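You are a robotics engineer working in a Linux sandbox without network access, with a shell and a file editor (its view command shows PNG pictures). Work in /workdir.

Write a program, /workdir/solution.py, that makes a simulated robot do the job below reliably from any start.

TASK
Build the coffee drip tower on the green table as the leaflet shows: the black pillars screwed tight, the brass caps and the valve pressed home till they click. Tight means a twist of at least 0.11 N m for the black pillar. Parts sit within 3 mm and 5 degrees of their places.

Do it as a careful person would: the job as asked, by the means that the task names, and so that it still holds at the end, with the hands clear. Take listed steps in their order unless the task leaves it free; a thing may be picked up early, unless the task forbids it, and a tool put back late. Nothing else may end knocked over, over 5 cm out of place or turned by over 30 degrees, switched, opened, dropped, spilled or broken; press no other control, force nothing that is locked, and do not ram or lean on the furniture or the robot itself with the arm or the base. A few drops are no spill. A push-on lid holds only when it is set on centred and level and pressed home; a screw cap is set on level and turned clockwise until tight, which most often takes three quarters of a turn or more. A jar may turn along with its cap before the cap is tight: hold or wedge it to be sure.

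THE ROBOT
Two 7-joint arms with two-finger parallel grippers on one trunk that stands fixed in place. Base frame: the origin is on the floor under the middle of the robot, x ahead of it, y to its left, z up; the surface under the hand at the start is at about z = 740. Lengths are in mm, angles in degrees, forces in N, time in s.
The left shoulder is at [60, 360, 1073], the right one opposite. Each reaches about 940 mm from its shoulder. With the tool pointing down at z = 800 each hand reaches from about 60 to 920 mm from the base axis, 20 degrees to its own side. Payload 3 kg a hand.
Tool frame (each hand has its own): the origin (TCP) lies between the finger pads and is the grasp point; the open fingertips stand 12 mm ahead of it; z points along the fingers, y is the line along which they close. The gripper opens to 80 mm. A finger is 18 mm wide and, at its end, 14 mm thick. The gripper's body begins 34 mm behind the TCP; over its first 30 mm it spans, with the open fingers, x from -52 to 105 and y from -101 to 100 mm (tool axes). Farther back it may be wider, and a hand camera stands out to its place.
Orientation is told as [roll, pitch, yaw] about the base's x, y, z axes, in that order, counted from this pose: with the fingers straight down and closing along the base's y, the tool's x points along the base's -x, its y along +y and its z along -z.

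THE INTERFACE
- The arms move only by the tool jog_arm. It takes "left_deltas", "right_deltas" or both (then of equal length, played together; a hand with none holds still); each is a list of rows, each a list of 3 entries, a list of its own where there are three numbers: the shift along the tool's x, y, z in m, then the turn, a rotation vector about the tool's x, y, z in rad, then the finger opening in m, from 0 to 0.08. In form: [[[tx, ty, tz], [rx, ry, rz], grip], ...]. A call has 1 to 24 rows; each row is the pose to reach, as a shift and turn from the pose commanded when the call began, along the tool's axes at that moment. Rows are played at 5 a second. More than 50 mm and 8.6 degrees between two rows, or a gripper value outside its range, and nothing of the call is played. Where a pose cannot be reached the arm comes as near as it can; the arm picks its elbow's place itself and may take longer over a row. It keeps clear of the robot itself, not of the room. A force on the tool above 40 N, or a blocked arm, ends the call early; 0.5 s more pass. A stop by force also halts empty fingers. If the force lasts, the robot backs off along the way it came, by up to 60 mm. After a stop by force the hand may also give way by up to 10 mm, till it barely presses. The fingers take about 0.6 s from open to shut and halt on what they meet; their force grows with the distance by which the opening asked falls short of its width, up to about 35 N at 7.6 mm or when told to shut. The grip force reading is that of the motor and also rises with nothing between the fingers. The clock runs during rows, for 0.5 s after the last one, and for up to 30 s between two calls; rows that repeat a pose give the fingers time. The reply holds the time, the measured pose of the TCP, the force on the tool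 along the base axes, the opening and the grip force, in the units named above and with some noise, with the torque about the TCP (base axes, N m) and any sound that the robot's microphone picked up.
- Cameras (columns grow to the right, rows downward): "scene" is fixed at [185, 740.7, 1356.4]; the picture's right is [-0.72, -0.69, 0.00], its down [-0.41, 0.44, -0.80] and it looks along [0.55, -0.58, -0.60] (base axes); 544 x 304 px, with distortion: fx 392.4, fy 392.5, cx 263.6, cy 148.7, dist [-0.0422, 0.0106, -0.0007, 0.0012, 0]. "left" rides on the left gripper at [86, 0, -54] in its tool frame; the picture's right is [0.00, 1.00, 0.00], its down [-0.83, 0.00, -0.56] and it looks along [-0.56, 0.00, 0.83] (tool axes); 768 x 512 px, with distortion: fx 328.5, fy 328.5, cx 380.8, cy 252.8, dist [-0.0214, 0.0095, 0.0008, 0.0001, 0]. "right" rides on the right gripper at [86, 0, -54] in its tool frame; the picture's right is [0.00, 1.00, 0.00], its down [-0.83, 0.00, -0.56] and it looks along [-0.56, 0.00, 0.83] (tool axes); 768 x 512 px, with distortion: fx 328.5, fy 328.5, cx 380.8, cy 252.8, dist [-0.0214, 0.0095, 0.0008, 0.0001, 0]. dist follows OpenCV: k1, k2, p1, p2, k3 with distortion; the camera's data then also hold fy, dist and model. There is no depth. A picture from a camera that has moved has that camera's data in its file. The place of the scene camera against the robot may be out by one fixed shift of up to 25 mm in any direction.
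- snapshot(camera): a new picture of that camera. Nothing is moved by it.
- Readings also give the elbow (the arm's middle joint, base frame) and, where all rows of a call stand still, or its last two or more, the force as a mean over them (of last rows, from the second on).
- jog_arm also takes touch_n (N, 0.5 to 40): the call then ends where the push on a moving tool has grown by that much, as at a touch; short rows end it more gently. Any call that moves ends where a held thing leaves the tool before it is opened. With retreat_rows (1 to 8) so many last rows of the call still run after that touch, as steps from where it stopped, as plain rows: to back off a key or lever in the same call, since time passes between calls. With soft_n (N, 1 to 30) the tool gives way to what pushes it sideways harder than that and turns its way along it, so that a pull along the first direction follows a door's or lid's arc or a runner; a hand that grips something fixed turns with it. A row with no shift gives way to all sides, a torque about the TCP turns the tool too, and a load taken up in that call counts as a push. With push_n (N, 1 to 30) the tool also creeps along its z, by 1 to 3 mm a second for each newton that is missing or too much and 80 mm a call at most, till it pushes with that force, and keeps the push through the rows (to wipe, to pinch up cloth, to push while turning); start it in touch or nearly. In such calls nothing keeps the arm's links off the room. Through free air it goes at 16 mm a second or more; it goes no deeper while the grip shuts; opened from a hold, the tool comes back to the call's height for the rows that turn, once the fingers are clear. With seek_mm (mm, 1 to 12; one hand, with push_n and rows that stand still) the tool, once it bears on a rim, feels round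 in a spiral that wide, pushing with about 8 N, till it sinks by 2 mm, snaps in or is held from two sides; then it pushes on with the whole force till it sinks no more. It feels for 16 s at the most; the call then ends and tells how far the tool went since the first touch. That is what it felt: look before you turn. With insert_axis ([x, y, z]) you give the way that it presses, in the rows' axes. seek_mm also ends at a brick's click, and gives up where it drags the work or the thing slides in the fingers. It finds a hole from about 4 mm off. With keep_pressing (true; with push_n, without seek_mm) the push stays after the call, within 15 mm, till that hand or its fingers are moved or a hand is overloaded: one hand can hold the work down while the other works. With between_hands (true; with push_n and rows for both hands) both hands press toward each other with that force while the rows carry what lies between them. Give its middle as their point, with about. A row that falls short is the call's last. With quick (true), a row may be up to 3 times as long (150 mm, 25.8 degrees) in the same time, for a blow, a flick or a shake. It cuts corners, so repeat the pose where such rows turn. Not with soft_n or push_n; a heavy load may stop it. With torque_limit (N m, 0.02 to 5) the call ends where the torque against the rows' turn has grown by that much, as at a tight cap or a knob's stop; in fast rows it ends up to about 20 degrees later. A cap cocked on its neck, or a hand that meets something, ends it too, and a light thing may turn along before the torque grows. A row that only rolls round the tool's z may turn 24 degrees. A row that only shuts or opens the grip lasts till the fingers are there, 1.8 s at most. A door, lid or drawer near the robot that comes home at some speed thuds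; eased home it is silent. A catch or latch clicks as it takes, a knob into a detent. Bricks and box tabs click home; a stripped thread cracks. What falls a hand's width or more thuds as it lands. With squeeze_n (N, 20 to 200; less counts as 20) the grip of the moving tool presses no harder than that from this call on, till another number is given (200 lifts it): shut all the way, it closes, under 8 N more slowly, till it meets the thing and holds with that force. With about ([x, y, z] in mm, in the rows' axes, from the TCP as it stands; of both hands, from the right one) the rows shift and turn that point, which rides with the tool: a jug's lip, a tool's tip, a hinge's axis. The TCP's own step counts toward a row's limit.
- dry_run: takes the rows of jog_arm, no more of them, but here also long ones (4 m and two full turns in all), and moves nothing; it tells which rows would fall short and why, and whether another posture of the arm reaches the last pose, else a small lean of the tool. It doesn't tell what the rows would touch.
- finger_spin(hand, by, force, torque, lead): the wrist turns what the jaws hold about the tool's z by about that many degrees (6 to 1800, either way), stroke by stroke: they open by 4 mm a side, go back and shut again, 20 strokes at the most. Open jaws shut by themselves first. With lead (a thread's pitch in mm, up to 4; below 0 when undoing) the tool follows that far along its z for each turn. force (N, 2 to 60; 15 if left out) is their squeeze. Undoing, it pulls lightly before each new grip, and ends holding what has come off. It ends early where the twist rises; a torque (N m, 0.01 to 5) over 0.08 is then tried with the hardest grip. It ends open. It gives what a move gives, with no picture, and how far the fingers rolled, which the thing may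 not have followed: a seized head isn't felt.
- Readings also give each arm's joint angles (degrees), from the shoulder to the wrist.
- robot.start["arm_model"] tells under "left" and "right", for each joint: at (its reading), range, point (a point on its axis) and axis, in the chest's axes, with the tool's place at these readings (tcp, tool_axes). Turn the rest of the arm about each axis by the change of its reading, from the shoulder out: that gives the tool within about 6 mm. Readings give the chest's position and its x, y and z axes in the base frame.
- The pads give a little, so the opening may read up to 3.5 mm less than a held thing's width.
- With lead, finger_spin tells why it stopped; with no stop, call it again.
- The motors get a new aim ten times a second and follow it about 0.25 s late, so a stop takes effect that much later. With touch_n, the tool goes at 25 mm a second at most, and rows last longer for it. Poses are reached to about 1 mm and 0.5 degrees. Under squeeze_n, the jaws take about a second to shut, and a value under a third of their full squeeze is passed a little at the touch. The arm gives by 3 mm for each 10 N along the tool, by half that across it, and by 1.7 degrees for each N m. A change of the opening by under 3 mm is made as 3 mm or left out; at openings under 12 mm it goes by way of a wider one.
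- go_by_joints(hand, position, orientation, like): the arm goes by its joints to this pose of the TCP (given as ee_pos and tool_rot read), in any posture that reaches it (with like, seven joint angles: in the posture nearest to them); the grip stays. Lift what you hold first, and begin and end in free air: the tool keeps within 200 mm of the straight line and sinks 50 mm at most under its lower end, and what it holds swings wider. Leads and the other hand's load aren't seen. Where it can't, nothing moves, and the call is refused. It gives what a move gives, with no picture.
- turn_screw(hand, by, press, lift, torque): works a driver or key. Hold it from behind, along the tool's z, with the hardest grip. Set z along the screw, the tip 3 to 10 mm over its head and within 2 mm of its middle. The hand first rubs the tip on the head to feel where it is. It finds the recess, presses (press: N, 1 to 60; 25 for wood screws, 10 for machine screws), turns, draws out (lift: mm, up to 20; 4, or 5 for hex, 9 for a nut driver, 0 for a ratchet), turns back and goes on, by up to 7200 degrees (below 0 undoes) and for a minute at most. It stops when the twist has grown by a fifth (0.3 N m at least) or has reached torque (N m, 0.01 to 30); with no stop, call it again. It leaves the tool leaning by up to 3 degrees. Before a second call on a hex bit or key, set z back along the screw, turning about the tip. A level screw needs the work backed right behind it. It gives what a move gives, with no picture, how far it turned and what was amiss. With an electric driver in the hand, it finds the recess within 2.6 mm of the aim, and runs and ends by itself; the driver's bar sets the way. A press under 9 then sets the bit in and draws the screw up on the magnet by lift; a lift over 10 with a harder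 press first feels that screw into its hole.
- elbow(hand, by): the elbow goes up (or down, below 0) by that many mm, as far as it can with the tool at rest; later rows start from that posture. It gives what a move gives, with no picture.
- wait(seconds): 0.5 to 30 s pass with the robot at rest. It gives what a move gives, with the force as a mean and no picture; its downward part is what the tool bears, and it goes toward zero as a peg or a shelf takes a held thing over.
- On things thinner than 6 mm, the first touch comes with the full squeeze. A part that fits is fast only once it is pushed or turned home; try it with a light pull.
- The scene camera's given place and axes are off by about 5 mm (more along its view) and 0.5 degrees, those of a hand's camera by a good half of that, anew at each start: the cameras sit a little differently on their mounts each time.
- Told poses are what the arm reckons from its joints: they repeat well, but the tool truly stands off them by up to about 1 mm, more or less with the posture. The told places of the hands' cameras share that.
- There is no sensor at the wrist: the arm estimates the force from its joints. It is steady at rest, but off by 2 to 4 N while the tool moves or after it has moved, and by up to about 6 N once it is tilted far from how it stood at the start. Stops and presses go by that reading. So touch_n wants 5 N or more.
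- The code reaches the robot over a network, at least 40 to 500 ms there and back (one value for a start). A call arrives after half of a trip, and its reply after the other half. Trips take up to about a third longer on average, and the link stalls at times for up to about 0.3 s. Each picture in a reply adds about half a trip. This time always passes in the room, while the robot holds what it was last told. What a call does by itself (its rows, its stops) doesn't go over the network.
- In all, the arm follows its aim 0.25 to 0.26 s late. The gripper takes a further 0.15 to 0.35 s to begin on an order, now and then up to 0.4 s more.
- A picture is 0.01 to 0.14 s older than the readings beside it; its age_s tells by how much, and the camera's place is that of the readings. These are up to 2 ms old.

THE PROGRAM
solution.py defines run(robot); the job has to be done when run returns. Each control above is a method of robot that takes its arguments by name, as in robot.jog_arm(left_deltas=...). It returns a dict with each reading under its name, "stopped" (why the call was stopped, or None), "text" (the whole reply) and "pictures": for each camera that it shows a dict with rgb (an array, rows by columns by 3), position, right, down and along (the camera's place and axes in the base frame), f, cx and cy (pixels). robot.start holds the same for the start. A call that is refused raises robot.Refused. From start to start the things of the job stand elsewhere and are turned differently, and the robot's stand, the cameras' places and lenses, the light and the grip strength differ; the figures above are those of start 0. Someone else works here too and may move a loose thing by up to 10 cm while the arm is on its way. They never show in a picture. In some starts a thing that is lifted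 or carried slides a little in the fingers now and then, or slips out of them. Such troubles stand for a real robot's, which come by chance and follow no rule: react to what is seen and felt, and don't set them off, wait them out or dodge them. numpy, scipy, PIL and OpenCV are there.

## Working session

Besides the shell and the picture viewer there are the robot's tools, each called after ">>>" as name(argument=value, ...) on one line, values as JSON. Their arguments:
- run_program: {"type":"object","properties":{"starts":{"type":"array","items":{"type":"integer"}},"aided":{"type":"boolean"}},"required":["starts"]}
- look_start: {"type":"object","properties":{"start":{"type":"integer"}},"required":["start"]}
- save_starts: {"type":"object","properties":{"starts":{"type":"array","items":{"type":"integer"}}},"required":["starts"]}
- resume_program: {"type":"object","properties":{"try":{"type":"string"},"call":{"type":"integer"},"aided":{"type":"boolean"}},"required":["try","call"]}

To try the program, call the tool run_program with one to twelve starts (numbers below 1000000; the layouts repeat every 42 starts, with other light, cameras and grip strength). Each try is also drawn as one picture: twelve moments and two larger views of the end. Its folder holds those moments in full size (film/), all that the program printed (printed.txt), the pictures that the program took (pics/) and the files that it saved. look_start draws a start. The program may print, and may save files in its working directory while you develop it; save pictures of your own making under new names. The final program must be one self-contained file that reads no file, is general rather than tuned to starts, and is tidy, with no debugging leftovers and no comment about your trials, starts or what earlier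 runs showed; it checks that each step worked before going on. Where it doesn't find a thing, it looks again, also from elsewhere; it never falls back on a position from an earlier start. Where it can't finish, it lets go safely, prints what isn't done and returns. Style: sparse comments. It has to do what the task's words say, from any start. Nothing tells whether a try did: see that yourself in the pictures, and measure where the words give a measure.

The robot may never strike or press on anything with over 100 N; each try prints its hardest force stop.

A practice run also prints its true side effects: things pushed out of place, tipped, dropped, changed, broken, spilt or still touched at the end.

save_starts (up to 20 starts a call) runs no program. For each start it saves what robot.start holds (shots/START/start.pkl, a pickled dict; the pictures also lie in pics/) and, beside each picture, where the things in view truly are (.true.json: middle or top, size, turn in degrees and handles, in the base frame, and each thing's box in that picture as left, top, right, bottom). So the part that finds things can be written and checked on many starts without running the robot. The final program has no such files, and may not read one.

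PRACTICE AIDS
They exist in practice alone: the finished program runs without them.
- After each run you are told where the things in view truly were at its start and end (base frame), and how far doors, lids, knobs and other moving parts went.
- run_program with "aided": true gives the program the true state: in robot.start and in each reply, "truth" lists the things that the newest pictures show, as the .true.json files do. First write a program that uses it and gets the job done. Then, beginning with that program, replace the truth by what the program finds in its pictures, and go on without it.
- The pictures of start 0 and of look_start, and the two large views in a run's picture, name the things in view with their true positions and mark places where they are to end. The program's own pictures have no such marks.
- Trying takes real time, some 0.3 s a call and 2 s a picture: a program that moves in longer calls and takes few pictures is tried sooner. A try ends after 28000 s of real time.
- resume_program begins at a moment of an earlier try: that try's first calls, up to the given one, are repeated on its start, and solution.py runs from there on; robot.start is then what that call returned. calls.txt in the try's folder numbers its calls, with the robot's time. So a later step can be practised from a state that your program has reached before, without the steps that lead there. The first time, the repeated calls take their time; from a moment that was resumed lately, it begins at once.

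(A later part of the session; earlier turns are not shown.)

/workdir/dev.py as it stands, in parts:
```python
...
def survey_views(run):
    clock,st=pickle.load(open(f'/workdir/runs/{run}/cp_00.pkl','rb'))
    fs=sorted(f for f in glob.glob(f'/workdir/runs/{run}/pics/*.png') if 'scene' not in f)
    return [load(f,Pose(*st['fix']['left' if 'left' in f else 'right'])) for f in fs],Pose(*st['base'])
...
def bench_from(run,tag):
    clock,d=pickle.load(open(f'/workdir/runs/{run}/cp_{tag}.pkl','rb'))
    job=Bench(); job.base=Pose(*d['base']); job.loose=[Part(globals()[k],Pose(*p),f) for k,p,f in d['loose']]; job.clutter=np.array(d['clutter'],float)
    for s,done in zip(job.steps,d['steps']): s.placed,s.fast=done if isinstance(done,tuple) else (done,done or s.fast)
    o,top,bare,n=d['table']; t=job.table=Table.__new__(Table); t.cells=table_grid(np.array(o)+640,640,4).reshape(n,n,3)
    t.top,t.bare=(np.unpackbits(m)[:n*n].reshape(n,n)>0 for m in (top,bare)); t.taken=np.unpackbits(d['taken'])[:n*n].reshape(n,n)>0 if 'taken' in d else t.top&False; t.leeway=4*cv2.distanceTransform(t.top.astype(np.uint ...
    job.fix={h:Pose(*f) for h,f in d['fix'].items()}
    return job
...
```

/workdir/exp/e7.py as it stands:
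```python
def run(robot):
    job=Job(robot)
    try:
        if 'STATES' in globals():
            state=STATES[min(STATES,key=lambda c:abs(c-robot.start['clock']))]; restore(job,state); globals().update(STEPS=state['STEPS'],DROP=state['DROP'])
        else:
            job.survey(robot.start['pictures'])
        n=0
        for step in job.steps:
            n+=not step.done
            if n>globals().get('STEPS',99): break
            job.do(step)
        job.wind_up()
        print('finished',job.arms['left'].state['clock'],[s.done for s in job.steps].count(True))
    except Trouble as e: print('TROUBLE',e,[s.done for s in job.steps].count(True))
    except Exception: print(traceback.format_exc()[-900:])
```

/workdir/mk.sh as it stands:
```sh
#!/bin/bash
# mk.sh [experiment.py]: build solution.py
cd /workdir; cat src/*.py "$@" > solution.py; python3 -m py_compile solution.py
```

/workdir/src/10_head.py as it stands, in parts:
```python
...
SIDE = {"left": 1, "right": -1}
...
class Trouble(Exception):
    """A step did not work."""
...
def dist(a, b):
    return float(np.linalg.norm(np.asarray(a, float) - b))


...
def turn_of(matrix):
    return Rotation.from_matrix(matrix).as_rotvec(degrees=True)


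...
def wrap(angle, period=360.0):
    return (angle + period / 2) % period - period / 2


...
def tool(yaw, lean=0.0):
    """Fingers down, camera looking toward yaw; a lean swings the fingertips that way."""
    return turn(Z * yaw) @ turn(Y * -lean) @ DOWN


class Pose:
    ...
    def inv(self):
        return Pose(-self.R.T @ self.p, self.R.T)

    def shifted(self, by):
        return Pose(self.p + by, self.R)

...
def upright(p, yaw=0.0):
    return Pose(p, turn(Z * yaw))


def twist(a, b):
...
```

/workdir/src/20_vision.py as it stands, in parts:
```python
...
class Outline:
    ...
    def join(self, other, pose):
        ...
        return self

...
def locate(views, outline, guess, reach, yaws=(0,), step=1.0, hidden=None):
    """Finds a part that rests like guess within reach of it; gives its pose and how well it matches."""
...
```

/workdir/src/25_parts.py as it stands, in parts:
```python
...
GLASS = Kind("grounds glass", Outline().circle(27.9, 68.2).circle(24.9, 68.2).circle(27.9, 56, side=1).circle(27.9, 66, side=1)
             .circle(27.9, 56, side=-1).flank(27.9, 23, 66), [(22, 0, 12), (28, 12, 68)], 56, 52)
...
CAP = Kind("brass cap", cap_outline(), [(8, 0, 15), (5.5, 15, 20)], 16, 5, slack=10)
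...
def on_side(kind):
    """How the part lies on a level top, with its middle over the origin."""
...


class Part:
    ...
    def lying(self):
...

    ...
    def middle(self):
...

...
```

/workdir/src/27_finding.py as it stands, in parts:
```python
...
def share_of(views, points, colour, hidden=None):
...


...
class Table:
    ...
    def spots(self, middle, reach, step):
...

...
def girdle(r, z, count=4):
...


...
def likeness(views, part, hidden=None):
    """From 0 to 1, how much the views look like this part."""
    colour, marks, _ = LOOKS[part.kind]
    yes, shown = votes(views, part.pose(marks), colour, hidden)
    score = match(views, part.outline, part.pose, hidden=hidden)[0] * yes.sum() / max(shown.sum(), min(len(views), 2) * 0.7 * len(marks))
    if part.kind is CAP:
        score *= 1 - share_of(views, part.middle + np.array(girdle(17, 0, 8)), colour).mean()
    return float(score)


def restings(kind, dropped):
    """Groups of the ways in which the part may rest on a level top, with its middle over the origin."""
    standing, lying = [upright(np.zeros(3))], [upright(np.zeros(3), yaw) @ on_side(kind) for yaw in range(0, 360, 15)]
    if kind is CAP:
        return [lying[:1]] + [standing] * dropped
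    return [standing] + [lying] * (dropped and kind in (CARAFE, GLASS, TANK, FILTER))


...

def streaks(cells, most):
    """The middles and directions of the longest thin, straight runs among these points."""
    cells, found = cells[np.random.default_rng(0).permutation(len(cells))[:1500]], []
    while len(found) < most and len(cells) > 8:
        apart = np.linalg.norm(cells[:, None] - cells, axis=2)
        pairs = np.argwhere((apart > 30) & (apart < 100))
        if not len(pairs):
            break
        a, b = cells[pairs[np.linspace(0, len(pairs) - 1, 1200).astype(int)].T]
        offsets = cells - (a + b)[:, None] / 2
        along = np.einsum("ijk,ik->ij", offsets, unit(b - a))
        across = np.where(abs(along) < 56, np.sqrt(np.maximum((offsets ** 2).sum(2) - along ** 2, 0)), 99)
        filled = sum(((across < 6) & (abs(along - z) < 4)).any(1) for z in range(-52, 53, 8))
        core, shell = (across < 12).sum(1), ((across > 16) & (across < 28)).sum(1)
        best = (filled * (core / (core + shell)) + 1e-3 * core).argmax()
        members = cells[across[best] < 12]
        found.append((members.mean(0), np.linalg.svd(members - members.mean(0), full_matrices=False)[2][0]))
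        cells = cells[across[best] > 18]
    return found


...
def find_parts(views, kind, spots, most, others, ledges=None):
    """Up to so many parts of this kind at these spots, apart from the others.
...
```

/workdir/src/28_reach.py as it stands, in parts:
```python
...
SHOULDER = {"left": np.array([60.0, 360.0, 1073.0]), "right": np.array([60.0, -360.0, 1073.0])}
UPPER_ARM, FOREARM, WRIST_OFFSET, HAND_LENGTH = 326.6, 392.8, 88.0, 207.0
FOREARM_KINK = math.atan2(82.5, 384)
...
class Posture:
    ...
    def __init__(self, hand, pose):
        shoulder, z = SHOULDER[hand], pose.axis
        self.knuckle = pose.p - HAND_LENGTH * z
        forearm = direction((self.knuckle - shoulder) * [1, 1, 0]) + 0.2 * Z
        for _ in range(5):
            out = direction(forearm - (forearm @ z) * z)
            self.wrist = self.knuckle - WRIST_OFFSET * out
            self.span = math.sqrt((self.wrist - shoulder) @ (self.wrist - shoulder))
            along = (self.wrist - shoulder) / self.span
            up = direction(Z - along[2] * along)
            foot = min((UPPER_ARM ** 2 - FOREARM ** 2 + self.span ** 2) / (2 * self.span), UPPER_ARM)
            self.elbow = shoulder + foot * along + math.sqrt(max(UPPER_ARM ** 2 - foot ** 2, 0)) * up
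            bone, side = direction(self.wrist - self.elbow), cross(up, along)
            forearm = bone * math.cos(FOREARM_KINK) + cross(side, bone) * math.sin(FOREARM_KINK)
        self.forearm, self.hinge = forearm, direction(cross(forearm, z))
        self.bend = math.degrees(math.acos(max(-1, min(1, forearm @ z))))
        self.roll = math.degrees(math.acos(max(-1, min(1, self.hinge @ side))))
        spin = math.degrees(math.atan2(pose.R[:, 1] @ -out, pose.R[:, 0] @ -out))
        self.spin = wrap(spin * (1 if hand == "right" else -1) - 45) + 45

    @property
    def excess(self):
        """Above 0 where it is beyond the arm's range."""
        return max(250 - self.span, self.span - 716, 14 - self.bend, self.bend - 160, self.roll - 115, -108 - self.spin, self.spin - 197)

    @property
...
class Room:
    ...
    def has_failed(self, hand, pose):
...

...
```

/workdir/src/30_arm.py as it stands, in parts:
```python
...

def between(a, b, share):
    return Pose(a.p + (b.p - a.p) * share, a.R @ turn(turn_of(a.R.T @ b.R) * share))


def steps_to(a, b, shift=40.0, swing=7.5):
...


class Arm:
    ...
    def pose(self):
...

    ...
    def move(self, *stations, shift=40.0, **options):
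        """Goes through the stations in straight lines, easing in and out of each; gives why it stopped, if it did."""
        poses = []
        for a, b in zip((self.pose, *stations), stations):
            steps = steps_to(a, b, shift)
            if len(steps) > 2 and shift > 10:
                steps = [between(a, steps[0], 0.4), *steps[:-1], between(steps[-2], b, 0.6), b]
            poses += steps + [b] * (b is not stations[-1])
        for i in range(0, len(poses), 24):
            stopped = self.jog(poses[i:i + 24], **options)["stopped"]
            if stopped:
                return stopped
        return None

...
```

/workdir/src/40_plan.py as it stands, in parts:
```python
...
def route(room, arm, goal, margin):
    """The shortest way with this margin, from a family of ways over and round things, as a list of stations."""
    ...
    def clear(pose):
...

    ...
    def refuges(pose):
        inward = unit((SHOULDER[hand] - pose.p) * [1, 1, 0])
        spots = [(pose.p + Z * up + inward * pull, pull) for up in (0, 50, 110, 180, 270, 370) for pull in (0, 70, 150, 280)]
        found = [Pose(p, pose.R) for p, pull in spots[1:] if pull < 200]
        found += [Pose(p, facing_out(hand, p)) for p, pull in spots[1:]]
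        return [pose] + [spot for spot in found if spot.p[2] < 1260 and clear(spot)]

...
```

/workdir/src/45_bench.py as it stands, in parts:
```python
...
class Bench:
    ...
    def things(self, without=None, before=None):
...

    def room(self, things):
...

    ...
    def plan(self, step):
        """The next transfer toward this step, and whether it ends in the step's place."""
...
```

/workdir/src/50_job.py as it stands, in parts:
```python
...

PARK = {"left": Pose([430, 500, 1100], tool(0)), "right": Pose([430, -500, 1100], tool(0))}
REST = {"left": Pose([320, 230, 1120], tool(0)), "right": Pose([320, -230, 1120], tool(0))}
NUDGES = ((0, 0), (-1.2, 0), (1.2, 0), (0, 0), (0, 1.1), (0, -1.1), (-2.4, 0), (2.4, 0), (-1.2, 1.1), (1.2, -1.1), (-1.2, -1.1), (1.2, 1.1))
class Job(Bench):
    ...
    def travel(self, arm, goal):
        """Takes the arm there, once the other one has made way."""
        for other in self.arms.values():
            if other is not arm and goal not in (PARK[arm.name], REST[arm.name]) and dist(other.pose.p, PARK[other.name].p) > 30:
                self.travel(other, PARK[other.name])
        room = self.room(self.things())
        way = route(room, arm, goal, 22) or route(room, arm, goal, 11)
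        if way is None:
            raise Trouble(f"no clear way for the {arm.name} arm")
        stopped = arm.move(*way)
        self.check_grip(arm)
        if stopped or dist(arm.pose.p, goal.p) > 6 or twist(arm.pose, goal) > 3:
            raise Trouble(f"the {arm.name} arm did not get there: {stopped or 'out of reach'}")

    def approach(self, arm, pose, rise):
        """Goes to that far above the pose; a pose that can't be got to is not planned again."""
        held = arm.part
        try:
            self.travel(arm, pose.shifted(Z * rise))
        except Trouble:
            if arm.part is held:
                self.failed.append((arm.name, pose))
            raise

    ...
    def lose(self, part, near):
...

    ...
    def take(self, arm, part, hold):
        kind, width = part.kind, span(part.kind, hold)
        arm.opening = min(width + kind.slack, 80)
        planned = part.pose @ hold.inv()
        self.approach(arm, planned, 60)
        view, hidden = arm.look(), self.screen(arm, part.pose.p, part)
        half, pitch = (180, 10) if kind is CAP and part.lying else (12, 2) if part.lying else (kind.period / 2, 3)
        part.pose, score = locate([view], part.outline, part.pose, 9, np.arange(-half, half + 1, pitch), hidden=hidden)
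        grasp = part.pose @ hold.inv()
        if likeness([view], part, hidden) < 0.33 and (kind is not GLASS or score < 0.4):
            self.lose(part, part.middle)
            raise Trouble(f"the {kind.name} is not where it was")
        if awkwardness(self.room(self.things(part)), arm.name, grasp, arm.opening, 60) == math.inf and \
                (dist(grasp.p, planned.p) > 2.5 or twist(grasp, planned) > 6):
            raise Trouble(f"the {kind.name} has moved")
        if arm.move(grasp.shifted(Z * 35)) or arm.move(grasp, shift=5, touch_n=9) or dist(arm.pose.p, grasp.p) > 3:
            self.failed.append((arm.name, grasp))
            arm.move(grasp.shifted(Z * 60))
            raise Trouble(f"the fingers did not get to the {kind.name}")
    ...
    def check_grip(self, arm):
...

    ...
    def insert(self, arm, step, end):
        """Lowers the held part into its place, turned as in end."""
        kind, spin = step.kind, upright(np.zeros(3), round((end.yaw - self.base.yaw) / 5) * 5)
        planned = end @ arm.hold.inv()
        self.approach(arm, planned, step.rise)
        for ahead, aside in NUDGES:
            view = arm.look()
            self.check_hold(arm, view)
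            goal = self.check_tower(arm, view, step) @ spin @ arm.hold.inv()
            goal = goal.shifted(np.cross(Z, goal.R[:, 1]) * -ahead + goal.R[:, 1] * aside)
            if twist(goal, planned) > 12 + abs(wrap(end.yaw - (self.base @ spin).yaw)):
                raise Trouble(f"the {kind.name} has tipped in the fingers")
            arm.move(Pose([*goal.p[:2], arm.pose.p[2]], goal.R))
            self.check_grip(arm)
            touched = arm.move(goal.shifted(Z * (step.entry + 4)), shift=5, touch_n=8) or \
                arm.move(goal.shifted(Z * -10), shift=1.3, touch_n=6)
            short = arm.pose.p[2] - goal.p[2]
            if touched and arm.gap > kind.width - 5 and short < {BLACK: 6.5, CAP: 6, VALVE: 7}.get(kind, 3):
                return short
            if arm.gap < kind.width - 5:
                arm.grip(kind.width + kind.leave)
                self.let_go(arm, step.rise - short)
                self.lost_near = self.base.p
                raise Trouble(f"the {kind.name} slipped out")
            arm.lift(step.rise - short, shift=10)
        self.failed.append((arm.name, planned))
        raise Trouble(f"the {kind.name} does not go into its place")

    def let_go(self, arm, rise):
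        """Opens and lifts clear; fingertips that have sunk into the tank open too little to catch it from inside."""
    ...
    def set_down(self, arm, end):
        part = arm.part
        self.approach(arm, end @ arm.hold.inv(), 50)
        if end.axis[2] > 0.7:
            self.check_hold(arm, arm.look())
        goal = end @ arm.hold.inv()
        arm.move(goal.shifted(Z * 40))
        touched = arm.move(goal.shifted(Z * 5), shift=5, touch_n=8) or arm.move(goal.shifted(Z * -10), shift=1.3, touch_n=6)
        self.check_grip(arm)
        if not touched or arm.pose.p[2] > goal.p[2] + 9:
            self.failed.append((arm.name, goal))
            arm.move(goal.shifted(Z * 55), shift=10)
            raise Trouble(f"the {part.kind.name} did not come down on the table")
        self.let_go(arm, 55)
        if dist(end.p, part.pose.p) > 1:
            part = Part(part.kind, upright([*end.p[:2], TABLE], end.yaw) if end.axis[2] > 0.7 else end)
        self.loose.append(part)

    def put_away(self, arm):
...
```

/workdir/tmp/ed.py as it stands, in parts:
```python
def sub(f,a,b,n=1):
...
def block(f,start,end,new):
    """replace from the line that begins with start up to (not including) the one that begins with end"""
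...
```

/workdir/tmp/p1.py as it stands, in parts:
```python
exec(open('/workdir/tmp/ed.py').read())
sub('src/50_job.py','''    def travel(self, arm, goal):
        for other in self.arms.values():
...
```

```bash
cd /workdir && grep -n -B3 -A1 "refused" runs/031_start12/log.txt | cut -c1-330 | head -24; cat tmp/ed.py; sed -n 1,60p exp/util.py | grep -n "def \|jog\|move" | head -20
```

```text
131-PLAN brass cap right cost 10.8 pick [400.  171.8 748. ] 90/-34 put 121/67 0.5s
132-  likeness 0.83 [401.6 173.6 748. ] T[402.0, 173.0, 748.0] tilt 100 d052
133-  took: moved [1.8 1.8 0. ] gap 14.6 hold [-0.   0.   0.1] [0. 0. 0.]
134:  travel failed jog_arm was refused: row 1 steps farther than a row can; nothing moved [ 400.6  181.2 1030.6] [ 637.5   89.7 1023.2] [ -9.8 -98.3 -32.8] [52.7, 42.4, 17.4, 61.9, -25.0, 108.7, -23.3] model [659.  86.  66. 118.] [ 313.7 -250.1 1246.9] [205.0, -129.0, 1253.0]
135:!! TROUBLE jog_arm was refused: row 1 steps farther than a row can; nothing moved
136-    [jog_arm right 991s] touch z 756.5 F [-0.2 -0.4  1.6] gap 14.6
137-PLAN brass cap right cost 11.5 pick [400.  171.8 748. ] 90/-34 put 106/67 0.4s
138-  likeness 0.82 [400.8 171.9 748. ] T[401.0, 171.0, 748.0] tilt 100 d053
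139-  took: moved [0.6 0.1 0. ] gap 14.4 hold [ 0.4  0.  -0.7] [0. 0. 0.]
140:  travel failed jog_arm was refused: row 1 steps farther than a row can; nothing moved [ 401.9  178.1 1033.6] [ 635.    89.6 1023.3] [  -5.6 -100.2  -18.8] [52.9, 42.2, 16.3, 61.5, -23.6, 109.3, -22.1] model [613.  70.  75. 119.] [ 280.3 -255.2 1290.2] [205.0, -129.9, 1253.9]
141:!! TROUBLE jog_arm was refused: row 1 steps farther than a row can; nothing moved
142-    [jog_arm right 1017s] touch z 755.4 F [0.4 0.9 0.9] gap 14.6
143-PLAN brass cap right cost 11.8 pick [400.8 171.9 748. ] 89/-34 put 91/67 0.3s
144-  likeness 0.83 [401.3 172.4 748. ] T[401.0, 172.0, 748.0] tilt 100 d054
145-  took: moved [0.4 0.4 0. ] gap 14.4 hold [ 0.3 -0.   0.1] [0. 0. 0.]
146:  travel failed jog_arm was refused: row 1 steps farther than a row can; nothing moved [ 402.4  178.7 1031.5] [ 632.8   88.6 1023.5] [  -0.9 -101.    -3. ] [53.4, 42.7, 15.5, 60.9, -23.0, 109.4, -21.9] model [575.  55.  87. 121.] [ 250.4 -255.7 1317. ] [204.9, -128.0, 1252.2]
147:!! TROUBLE jog_arm was refused: row 1 steps farther than a row can; nothing moved
148-    [jog_arm right 1043s] touch z 756.5 F [-0.2 -0.3  1.2] gap 14.4
def sub(f,a,b,n=1):
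    f='/workdir/'+f
    s=open(f).read(); assert s.count(a)>=1,(f,a); assert n==0 or s.count(a)==1,('many',f,a); open(f,'w').write(s.replace(a,b))
def block(f,start,end,new):
    """replace from the line that begins with start up to (not including) the one that begins with end"""
    f='/workdir/'+f
    s=open(f).read(); i=s.index(start); j=s.index(end,i+1) if end else len(s); open(f,'w').write(s[:i]+new+s[j:])
4:def log(*a): print(*a,file=LOG)
5:def overlay(view,items,name,size=420,pad=25):
14:def call(self,control,**a):
21:def look(self):
24:def truth_of(kind,near):
28:def relative(hold,ref):
30:def snapshot_state(job):
35:def restore(job,d):
41:def checkpoint(job,tag):
```

```bash
cd /workdir && sed -n 1,24p exp/util.py | cut -c1-420; ls runs/031_start12 | grep -v "^d0\|^d1\|^cp"; awk '$0 ~ /9[67][0-9]\./' runs/031_start12/calls.txt | head -14 | cut -c1-200
```

```text
np.set_printoptions(precision=1,suppress=True,linewidth=170)
import re,pickle,base64,zlib,time,functools,traceback
N={'img':0}; LOG=open('log.txt','w',buffering=1)
def log(*a): print(*a,file=LOG)
def overlay(view,items,name,size=420,pad=25):
    pxs=[trace(view,o,p,h)[1] for o,p,h in items]; px=np.vstack(pxs+[view.project(items[0][1].p[None])] if not len(pxs[0]) else pxs[:1])
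    c=(px.min(0)+px.max(0))/2; w=min((px.max(0)-px.min(0)).max()+2*pad,700); s=size/w
    M=np.array([[-s,0,size/2+s*c[0]],[0,-s,size/2+s*c[1]]])
    im=cv2.warpAffine(np.ascontiguousarray(view.rgb[...,::-1]),M,(size,size),flags=cv2.INTER_CUBIC)
    for q,col in zip(pxs,[(255,0,255),(0,255,255),(255,255,0)]):
        for p in q@M[:,:2].T+M[:,2]: cv2.circle(im,(int(p[0]*8),int(p[1]*8)),7,col,-1,cv2.LINE_AA,3)
    N['img']+=1; f='d%03d_%s.jpg'%(N['img'],name.replace(' ','_')); cv2.imwrite(f,im); return f[:4]
_call=Arm.call
def call(self,control,**a):
    r=_call(self,control,**a)
    extra=[l for l in r['text'].split('\n') if l and not l.startswith(('chest','left','right','clock','truth','stops so far'))]
    if extra: log('    [%s %s %.0fs]'%(control,self.name,r['clock']),re.sub('stopped in row.*as much as was asked.*tool got','touch',' | '.join(extra))[:200],'z',round(self.pose.p[2],1),'F',np.array(self.state[self.name+'_ft_force']),'gap',self.gap)
    return r
Arm.call=call
_look=Arm.look
def look(self):
    r=self.robot.snapshot(camera=self.name); N['truth']=r.get('truth',[]); N['clock']=r.get('clock'); N['view']=v=View(r['pictures'][self.name],self.gap,self.fix); return v
Arm.look=look
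def truth_of(kind,near):
calls.txt
film
film.png
log.txt
pics
printed.txt
solution.py
271 961.3 s jog_arm
272 963.6 s jog_arm
273 965.1 s jog_arm
274 966.8 s jog_arm
275 967.8 s jog_arm
276 970.5 s jog_arm
277 970.9 s snapshot
278 972.6 s jog_arm
279 974.9 s jog_arm
280 976.5 s jog_arm
281 978.2 s jog_arm
282 979.3 s jog_arm
```

```bash
cd /workdir && cat > tmp/t10.py <<'E'
exec(open('/workdir/dev.py').read())
job=bench_from('031_start12','14'); step=[s for s in job.steps if not s.done][0]
tr,final=job.plan(step); g=(tr.start@tr.hold.inv()).shifted(Z*60); job.loose.remove(tr.part)
class A: pass
a=A(); a.name=tr.hand; a.pose=g; a.gap=14.6; a.opening=0; a.part=tr.part; a.hold=tr.hold
goal=(tr.end@tr.hold.inv()).shifted(Z*25); room=job.room(job.things())
way=route(room,a,goal,22); print(g.p)
prev=g
for w in way: print(w.p,turn_of(prev.R.T@w.R),len(steps_to(prev,w))); prev=w
E
python3 tmp/t10.py; sed -n 13,22p runs/031_start12/calls.txt >/dev/null; grep -n "^28[2-9]\|^29[0-3]" runs/031_start12/calls.txt
```

```text
[400.   178.5  816.18]
[ 400.    178.5  1086.18] [0. 0. 0.] 7
[ 637.46   89.86 1023.18] [-10.05 -98.23 -33.94] 14
282:282 979.3 s jog_arm
283:283 982.1 s jog_arm
284:284 985.1 s jog_arm
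285:285 986.2 s jog_arm
286:286 988.6 s jog_arm
287:287 991.1 s jog_arm
288:288 992.5 s jog_arm
289:289 994.2 s jog_arm
290:290 995.3 s jog_arm
291:291 996.8 s jog_arm
292:292 997.2 s snapshot
293:293 998.7 s jog_arm
```

```bash
cd /workdir && cat > tmp/e.py <<'E'
exec(open('/workdir/tmp/ed.py').read())
# caps may stand
sub('src/27_finding.py','''        score *= 1 - share_of(views, part.middle + np.array(girdle(17, 0, 8)), colour).mean()
''','''        score *= (1 - share_of(views, part.middle + np.array(girdle(17, 0, 8)), colour).mean()) * (1 if part.lying else 0.85)
''')
sub('src/27_finding.py','''        return [lying[:1]] + [standing] * dropped
''','''        return [lying[:1], standing]
''')
sub('src/27_finding.py','''def streaks(cells, most):''','''def other_way(view, cap, hidden):
    """The cap fitted as standing if it is thought to lie, and as lying if it is thought to stand."""
    spot = upright([*cap.middle[:2], cap.floor])
    guess, yaws = (spot, (0,)) if cap.lying else (spot @ on_side(CAP), np.arange(0, 360, 10))
    return Part(CAP, locate([view], CAP.outline, guess, 9, yaws, hidden=hidden)[0], cap.floor)


def streaks(cells, most):''')
sub('src/50_job.py','''        grasp = part.pose @ hold.inv()
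        if likeness([view], part, hidden) < 0.33 and (kind is not GLASS or score < 0.4):
''','''        grasp, likely = part.pose @ hold.inv(), likeness([view], part, hidden)
        if likely < 0.33 and (kind is not GLASS or score < 0.4) or \\
                kind is CAP and likeness([view], other_way(view, part, hidden), hidden) > likely + 0.1:
''')
# set down
sub('src/50_job.py','''arm.move(goal.shifted(Z * -10), shift=1.3, touch_n=6)
        self.check_grip(arm)
        if not touched or arm.pose.p[2] > goal.p[2] + 9:''','''arm.move(goal.shifted(Z * -26), shift=1.3, touch_n=6)
        self.check_grip(arm)
        short = arm.pose.p[2] - goal.p[2]
        if not touched or short > 9:''')
sub('src/50_job.py','''        self.let_go(arm, 55)
        if dist(end.p, part.pose.p) > 1:
''','''        self.let_go(arm, 55)
        if short < -6:
            return self.lose(part, end.p)
        if dist(end.p, part.pose.p) > 1:
''')
# parked neighbour
sub('src/28_reach.py','''UPPER_ARM, FOREARM,''','''PARK = {"left": Pose([430, 500, 1100], tool(0)), "right": Pose([430, -500, 1100], tool(0))}
UPPER_ARM, FOREARM,''')
sub('src/50_job.py','''PARK = {"left": Pose([430, 500, 1100], tool(0)), "right": Pose([430, -500, 1100], tool(0))}
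''','')
sub('src/28_reach.py','''        self.spin = wrap(spin * (1 if hand == "right" else -1) - 45) + 45
''','''        self.spin = wrap(spin * -SIDE[hand] - 45) + 45
        offsets = (p - PARK[hand].p * [1, -1, 1] for p in (pose.p - 70 * z, self.knuckle))
        self.from_other_hand = min(math.hypot(x, y, min(up, 0)) for x, y, up in offsets)
''')
sub('src/28_reach.py','''        return max(250 - self.span, self.span - 716, 14 - self.bend, self.bend - 160, self.roll - 115, -108 - self.spin, self.spin - 197)''',
'''        return max(250 - self.span, self.span - 716, 14 - self.bend, self.bend - 160, self.roll - 115,
                   -108 - self.spin, self.spin - 197, 240 - self.from_other_hand)''')
sub('src/40_plan.py','''if spot.p[2] < 1260 and clear(spot)]''','''if spot.p[2] < 1260 and not room.has_failed(hand, spot) and clear(spot)]''')
sub('src/30_arm.py','''        for i in range(0, len(poses), 24):
            stopped =''','''        for i in range(0, len(poses), 24):
            if i and (dist(self.pose.p, poses[i].p) > 49 or twist(self.pose, poses[i]) > 8.5):
                return SHORT
            stopped =''')
sub('src/30_arm.py','''def between(a, b, share):''','''SHORT = "it fell short"


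def between(a, b, share):''')
block('src/50_job.py','''        room = self.room(self.things())
        way = route''','''    def approach(''','''        room = self.room(self.things())
        for _ in range(3):
            way = route(room, arm, goal, 22) or route(room, arm, goal, 11)
            if way is None:
                raise Trouble(f"no clear way for the {arm.name} arm")
            stopped = arm.move(*way)
            self.check_grip(arm)
            if not stopped and dist(arm.pose.p, goal.p) < 6 and twist(arm.pose, goal) < 3:
                return
            if stopped not in (None, SHORT) or dist(arm.pose.p, goal.p) < 30:
                break
            self.failed += [(arm.name, station) for station in way[:-1]]
        raise Trouble(f"the {arm.name} arm did not get there: {stopped or SHORT}")

''')
E
python3 tmp/e.py && python3 tmp/t10.py && grep -n -B4 -A3 "no clear way" runs/031_start15/log.txt | cut -c1-300 | head -20
```

```text
[400.   178.19 816.02]
[ 362.61  119.01 1086.02] [0. 0. 0.] 7
[ 637.35   90.05 1022.91] [-13.55 -98.23 -32.71] 14
80-  inserted: short 0.3
81-  seat 0.60 [ 0.5 -0.6] base [575.7 218.9] -17.8 T[577.0, 218.0, 889.0] tilt 0 d031
82-== checkpoint 08 clock 702.6 wall 737
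83-PLAN stem filter left cost 17.6 pick [907.3 127.6 766. ] -15/28 stage [670.  398.9 740. ] -75/28 0.9s
84:  travel failed no clear way for the left arm [576.  218.8 973.1] [905.7 128.  857.8] [ -0.1 -28.   -2.8] [-57.3, 17.7, 74.6, 127.1, -23.1, 50.4, 14.1] model [706.  34.   0.  -1.] [ 373.1  274.  1108.3] [190.0, 415.0, 1367.0]
85:!! TROUBLE no clear way for the left arm
86-PLAN stem filter left cost 18.0 pick [907.3 127.6 766. ] -165/-35 stage [580.  518.9 740. ] 60/-35 0.7s
87-  likeness 0.69 [906.8 127.1 766. ] T[907.0, 127.0, 766.0] tilt 0 d032
88-  took: moved [-0.4 -0.5  0. ] gap 11.8 hold [-0.4  0.  -0.5] [0. 0. 0.]
```

```bash
cd /workdir && cat > tmp/t11.py <<'E'
exec(open('/workdir/dev.py').read())
for run in sys.argv[1:]:
    V,b=survey_views(run); V=[v for v in V if '000_' not in v.name][:14]; job=bench_from(run,'00'); old=[p for p in job.loose if p.kind is CAP]
    job.loose=[p for p in job.loose if p.kind is not CAP]
    F=find_parts(V,CAP,job.table.spots(b.p,560,2.5),4,job.things())
    print(run,' | '.join('%.2f %s d%.1f'%(p.score,'L' if p.lying else 'STANDS',min(dist(p.middle,q.middle) for q in old)) for p in F),flush=True)
E
(python3 tmp/t11.py $(cd runs; ls -d 029* 030*) > tmp/a.txt &  python3 tmp/t11.py $(cd runs; ls -d 031* 024_start17 024_start34 024_start35 023_start37) > tmp/b.txt; wait); cat tmp/a.txt tmp/b.txt
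```

```text
029_start10 0.78 L d0.0 | 0.76 L d0.0 | 0.75 L d0.0
029_start14 0.79 L d0.0 | 0.79 L d0.0 | 0.75 L d0.0
029_start24 0.78 L d0.0 | 0.74 L d0.0 | 0.66 L d0.0
029_start30 0.80 L d0.0 | 0.75 L d0.0 | 0.63 L d0.0
030_start0 0.73 L d0.0 | 0.67 L d0.0 | 0.59 L d0.0
030_start1 0.77 L d0.0 | 0.70 L d0.0 | 0.62 L d0.0
030_start2 0.80 L d0.0 | 0.79 L d0.0 | 0.74 L d0.0
030_start3 0.74 L d0.0 | 0.71 L d0.0 | 0.68 L d0.0
030_start4 0.80 L d0.0 | 0.75 L d0.0 | 0.71 L d0.0
030_start5 0.77 L d0.0 | 0.76 L d0.0 | 0.68 L d0.0
030_start6 0.77 L d0.0 | 0.68 L d0.0 | 0.67 L d0.0
030_start7 0.77 L d0.0 | 0.70 L d0.0 | 0.68 L d0.0
023_start37 0.70 L d0.1 | 0.66 L d0.1 | 0.64 L d0.0
024_start17 0.71 L d0.0 | 0.66 L d0.0 | 0.55 L d0.0
024_start34 0.81 L d0.0 | 0.77 L d0.0 | 0.65 L d0.1 | 0.37 L d459.0
024_start35 0.82 L d0.0 | 0.78 L d0.0 | 0.73 L d0.0
031_start11 0.77 L d0.0 | 0.73 L d0.0 | 0.72 L d0.0
031_start12 0.76 L d0.0 | 0.66 L d0.0 | 0.65 L d0.0
031_start13 0.81 L d0.0 | 0.80 L d0.0 | 0.78 L d0.0 | 0.35 L d655.9
031_start15 0.76 L d0.0 | 0.71 L d0.0 | 0.69 L d0.0
031_start16 0.74 L d0.0 | 0.73 L d0.0 | 0.61 L d0.0
031_start18 0.77 L d0.0 | 0.69 L d0.0 | 0.65 L d0.0
031_start8 0.80 L d0.0 | 0.78 L d0.0 | 0.72 L d0.0
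031_start9 0.77 L d0.0 | 0.70 STANDS d3.6 | 0.64 L d0.0
```

```bash
cd /workdir; ./mk.sh exp/util.py exp/hooks.py exp/e7.py
```

```text
(no output)
```

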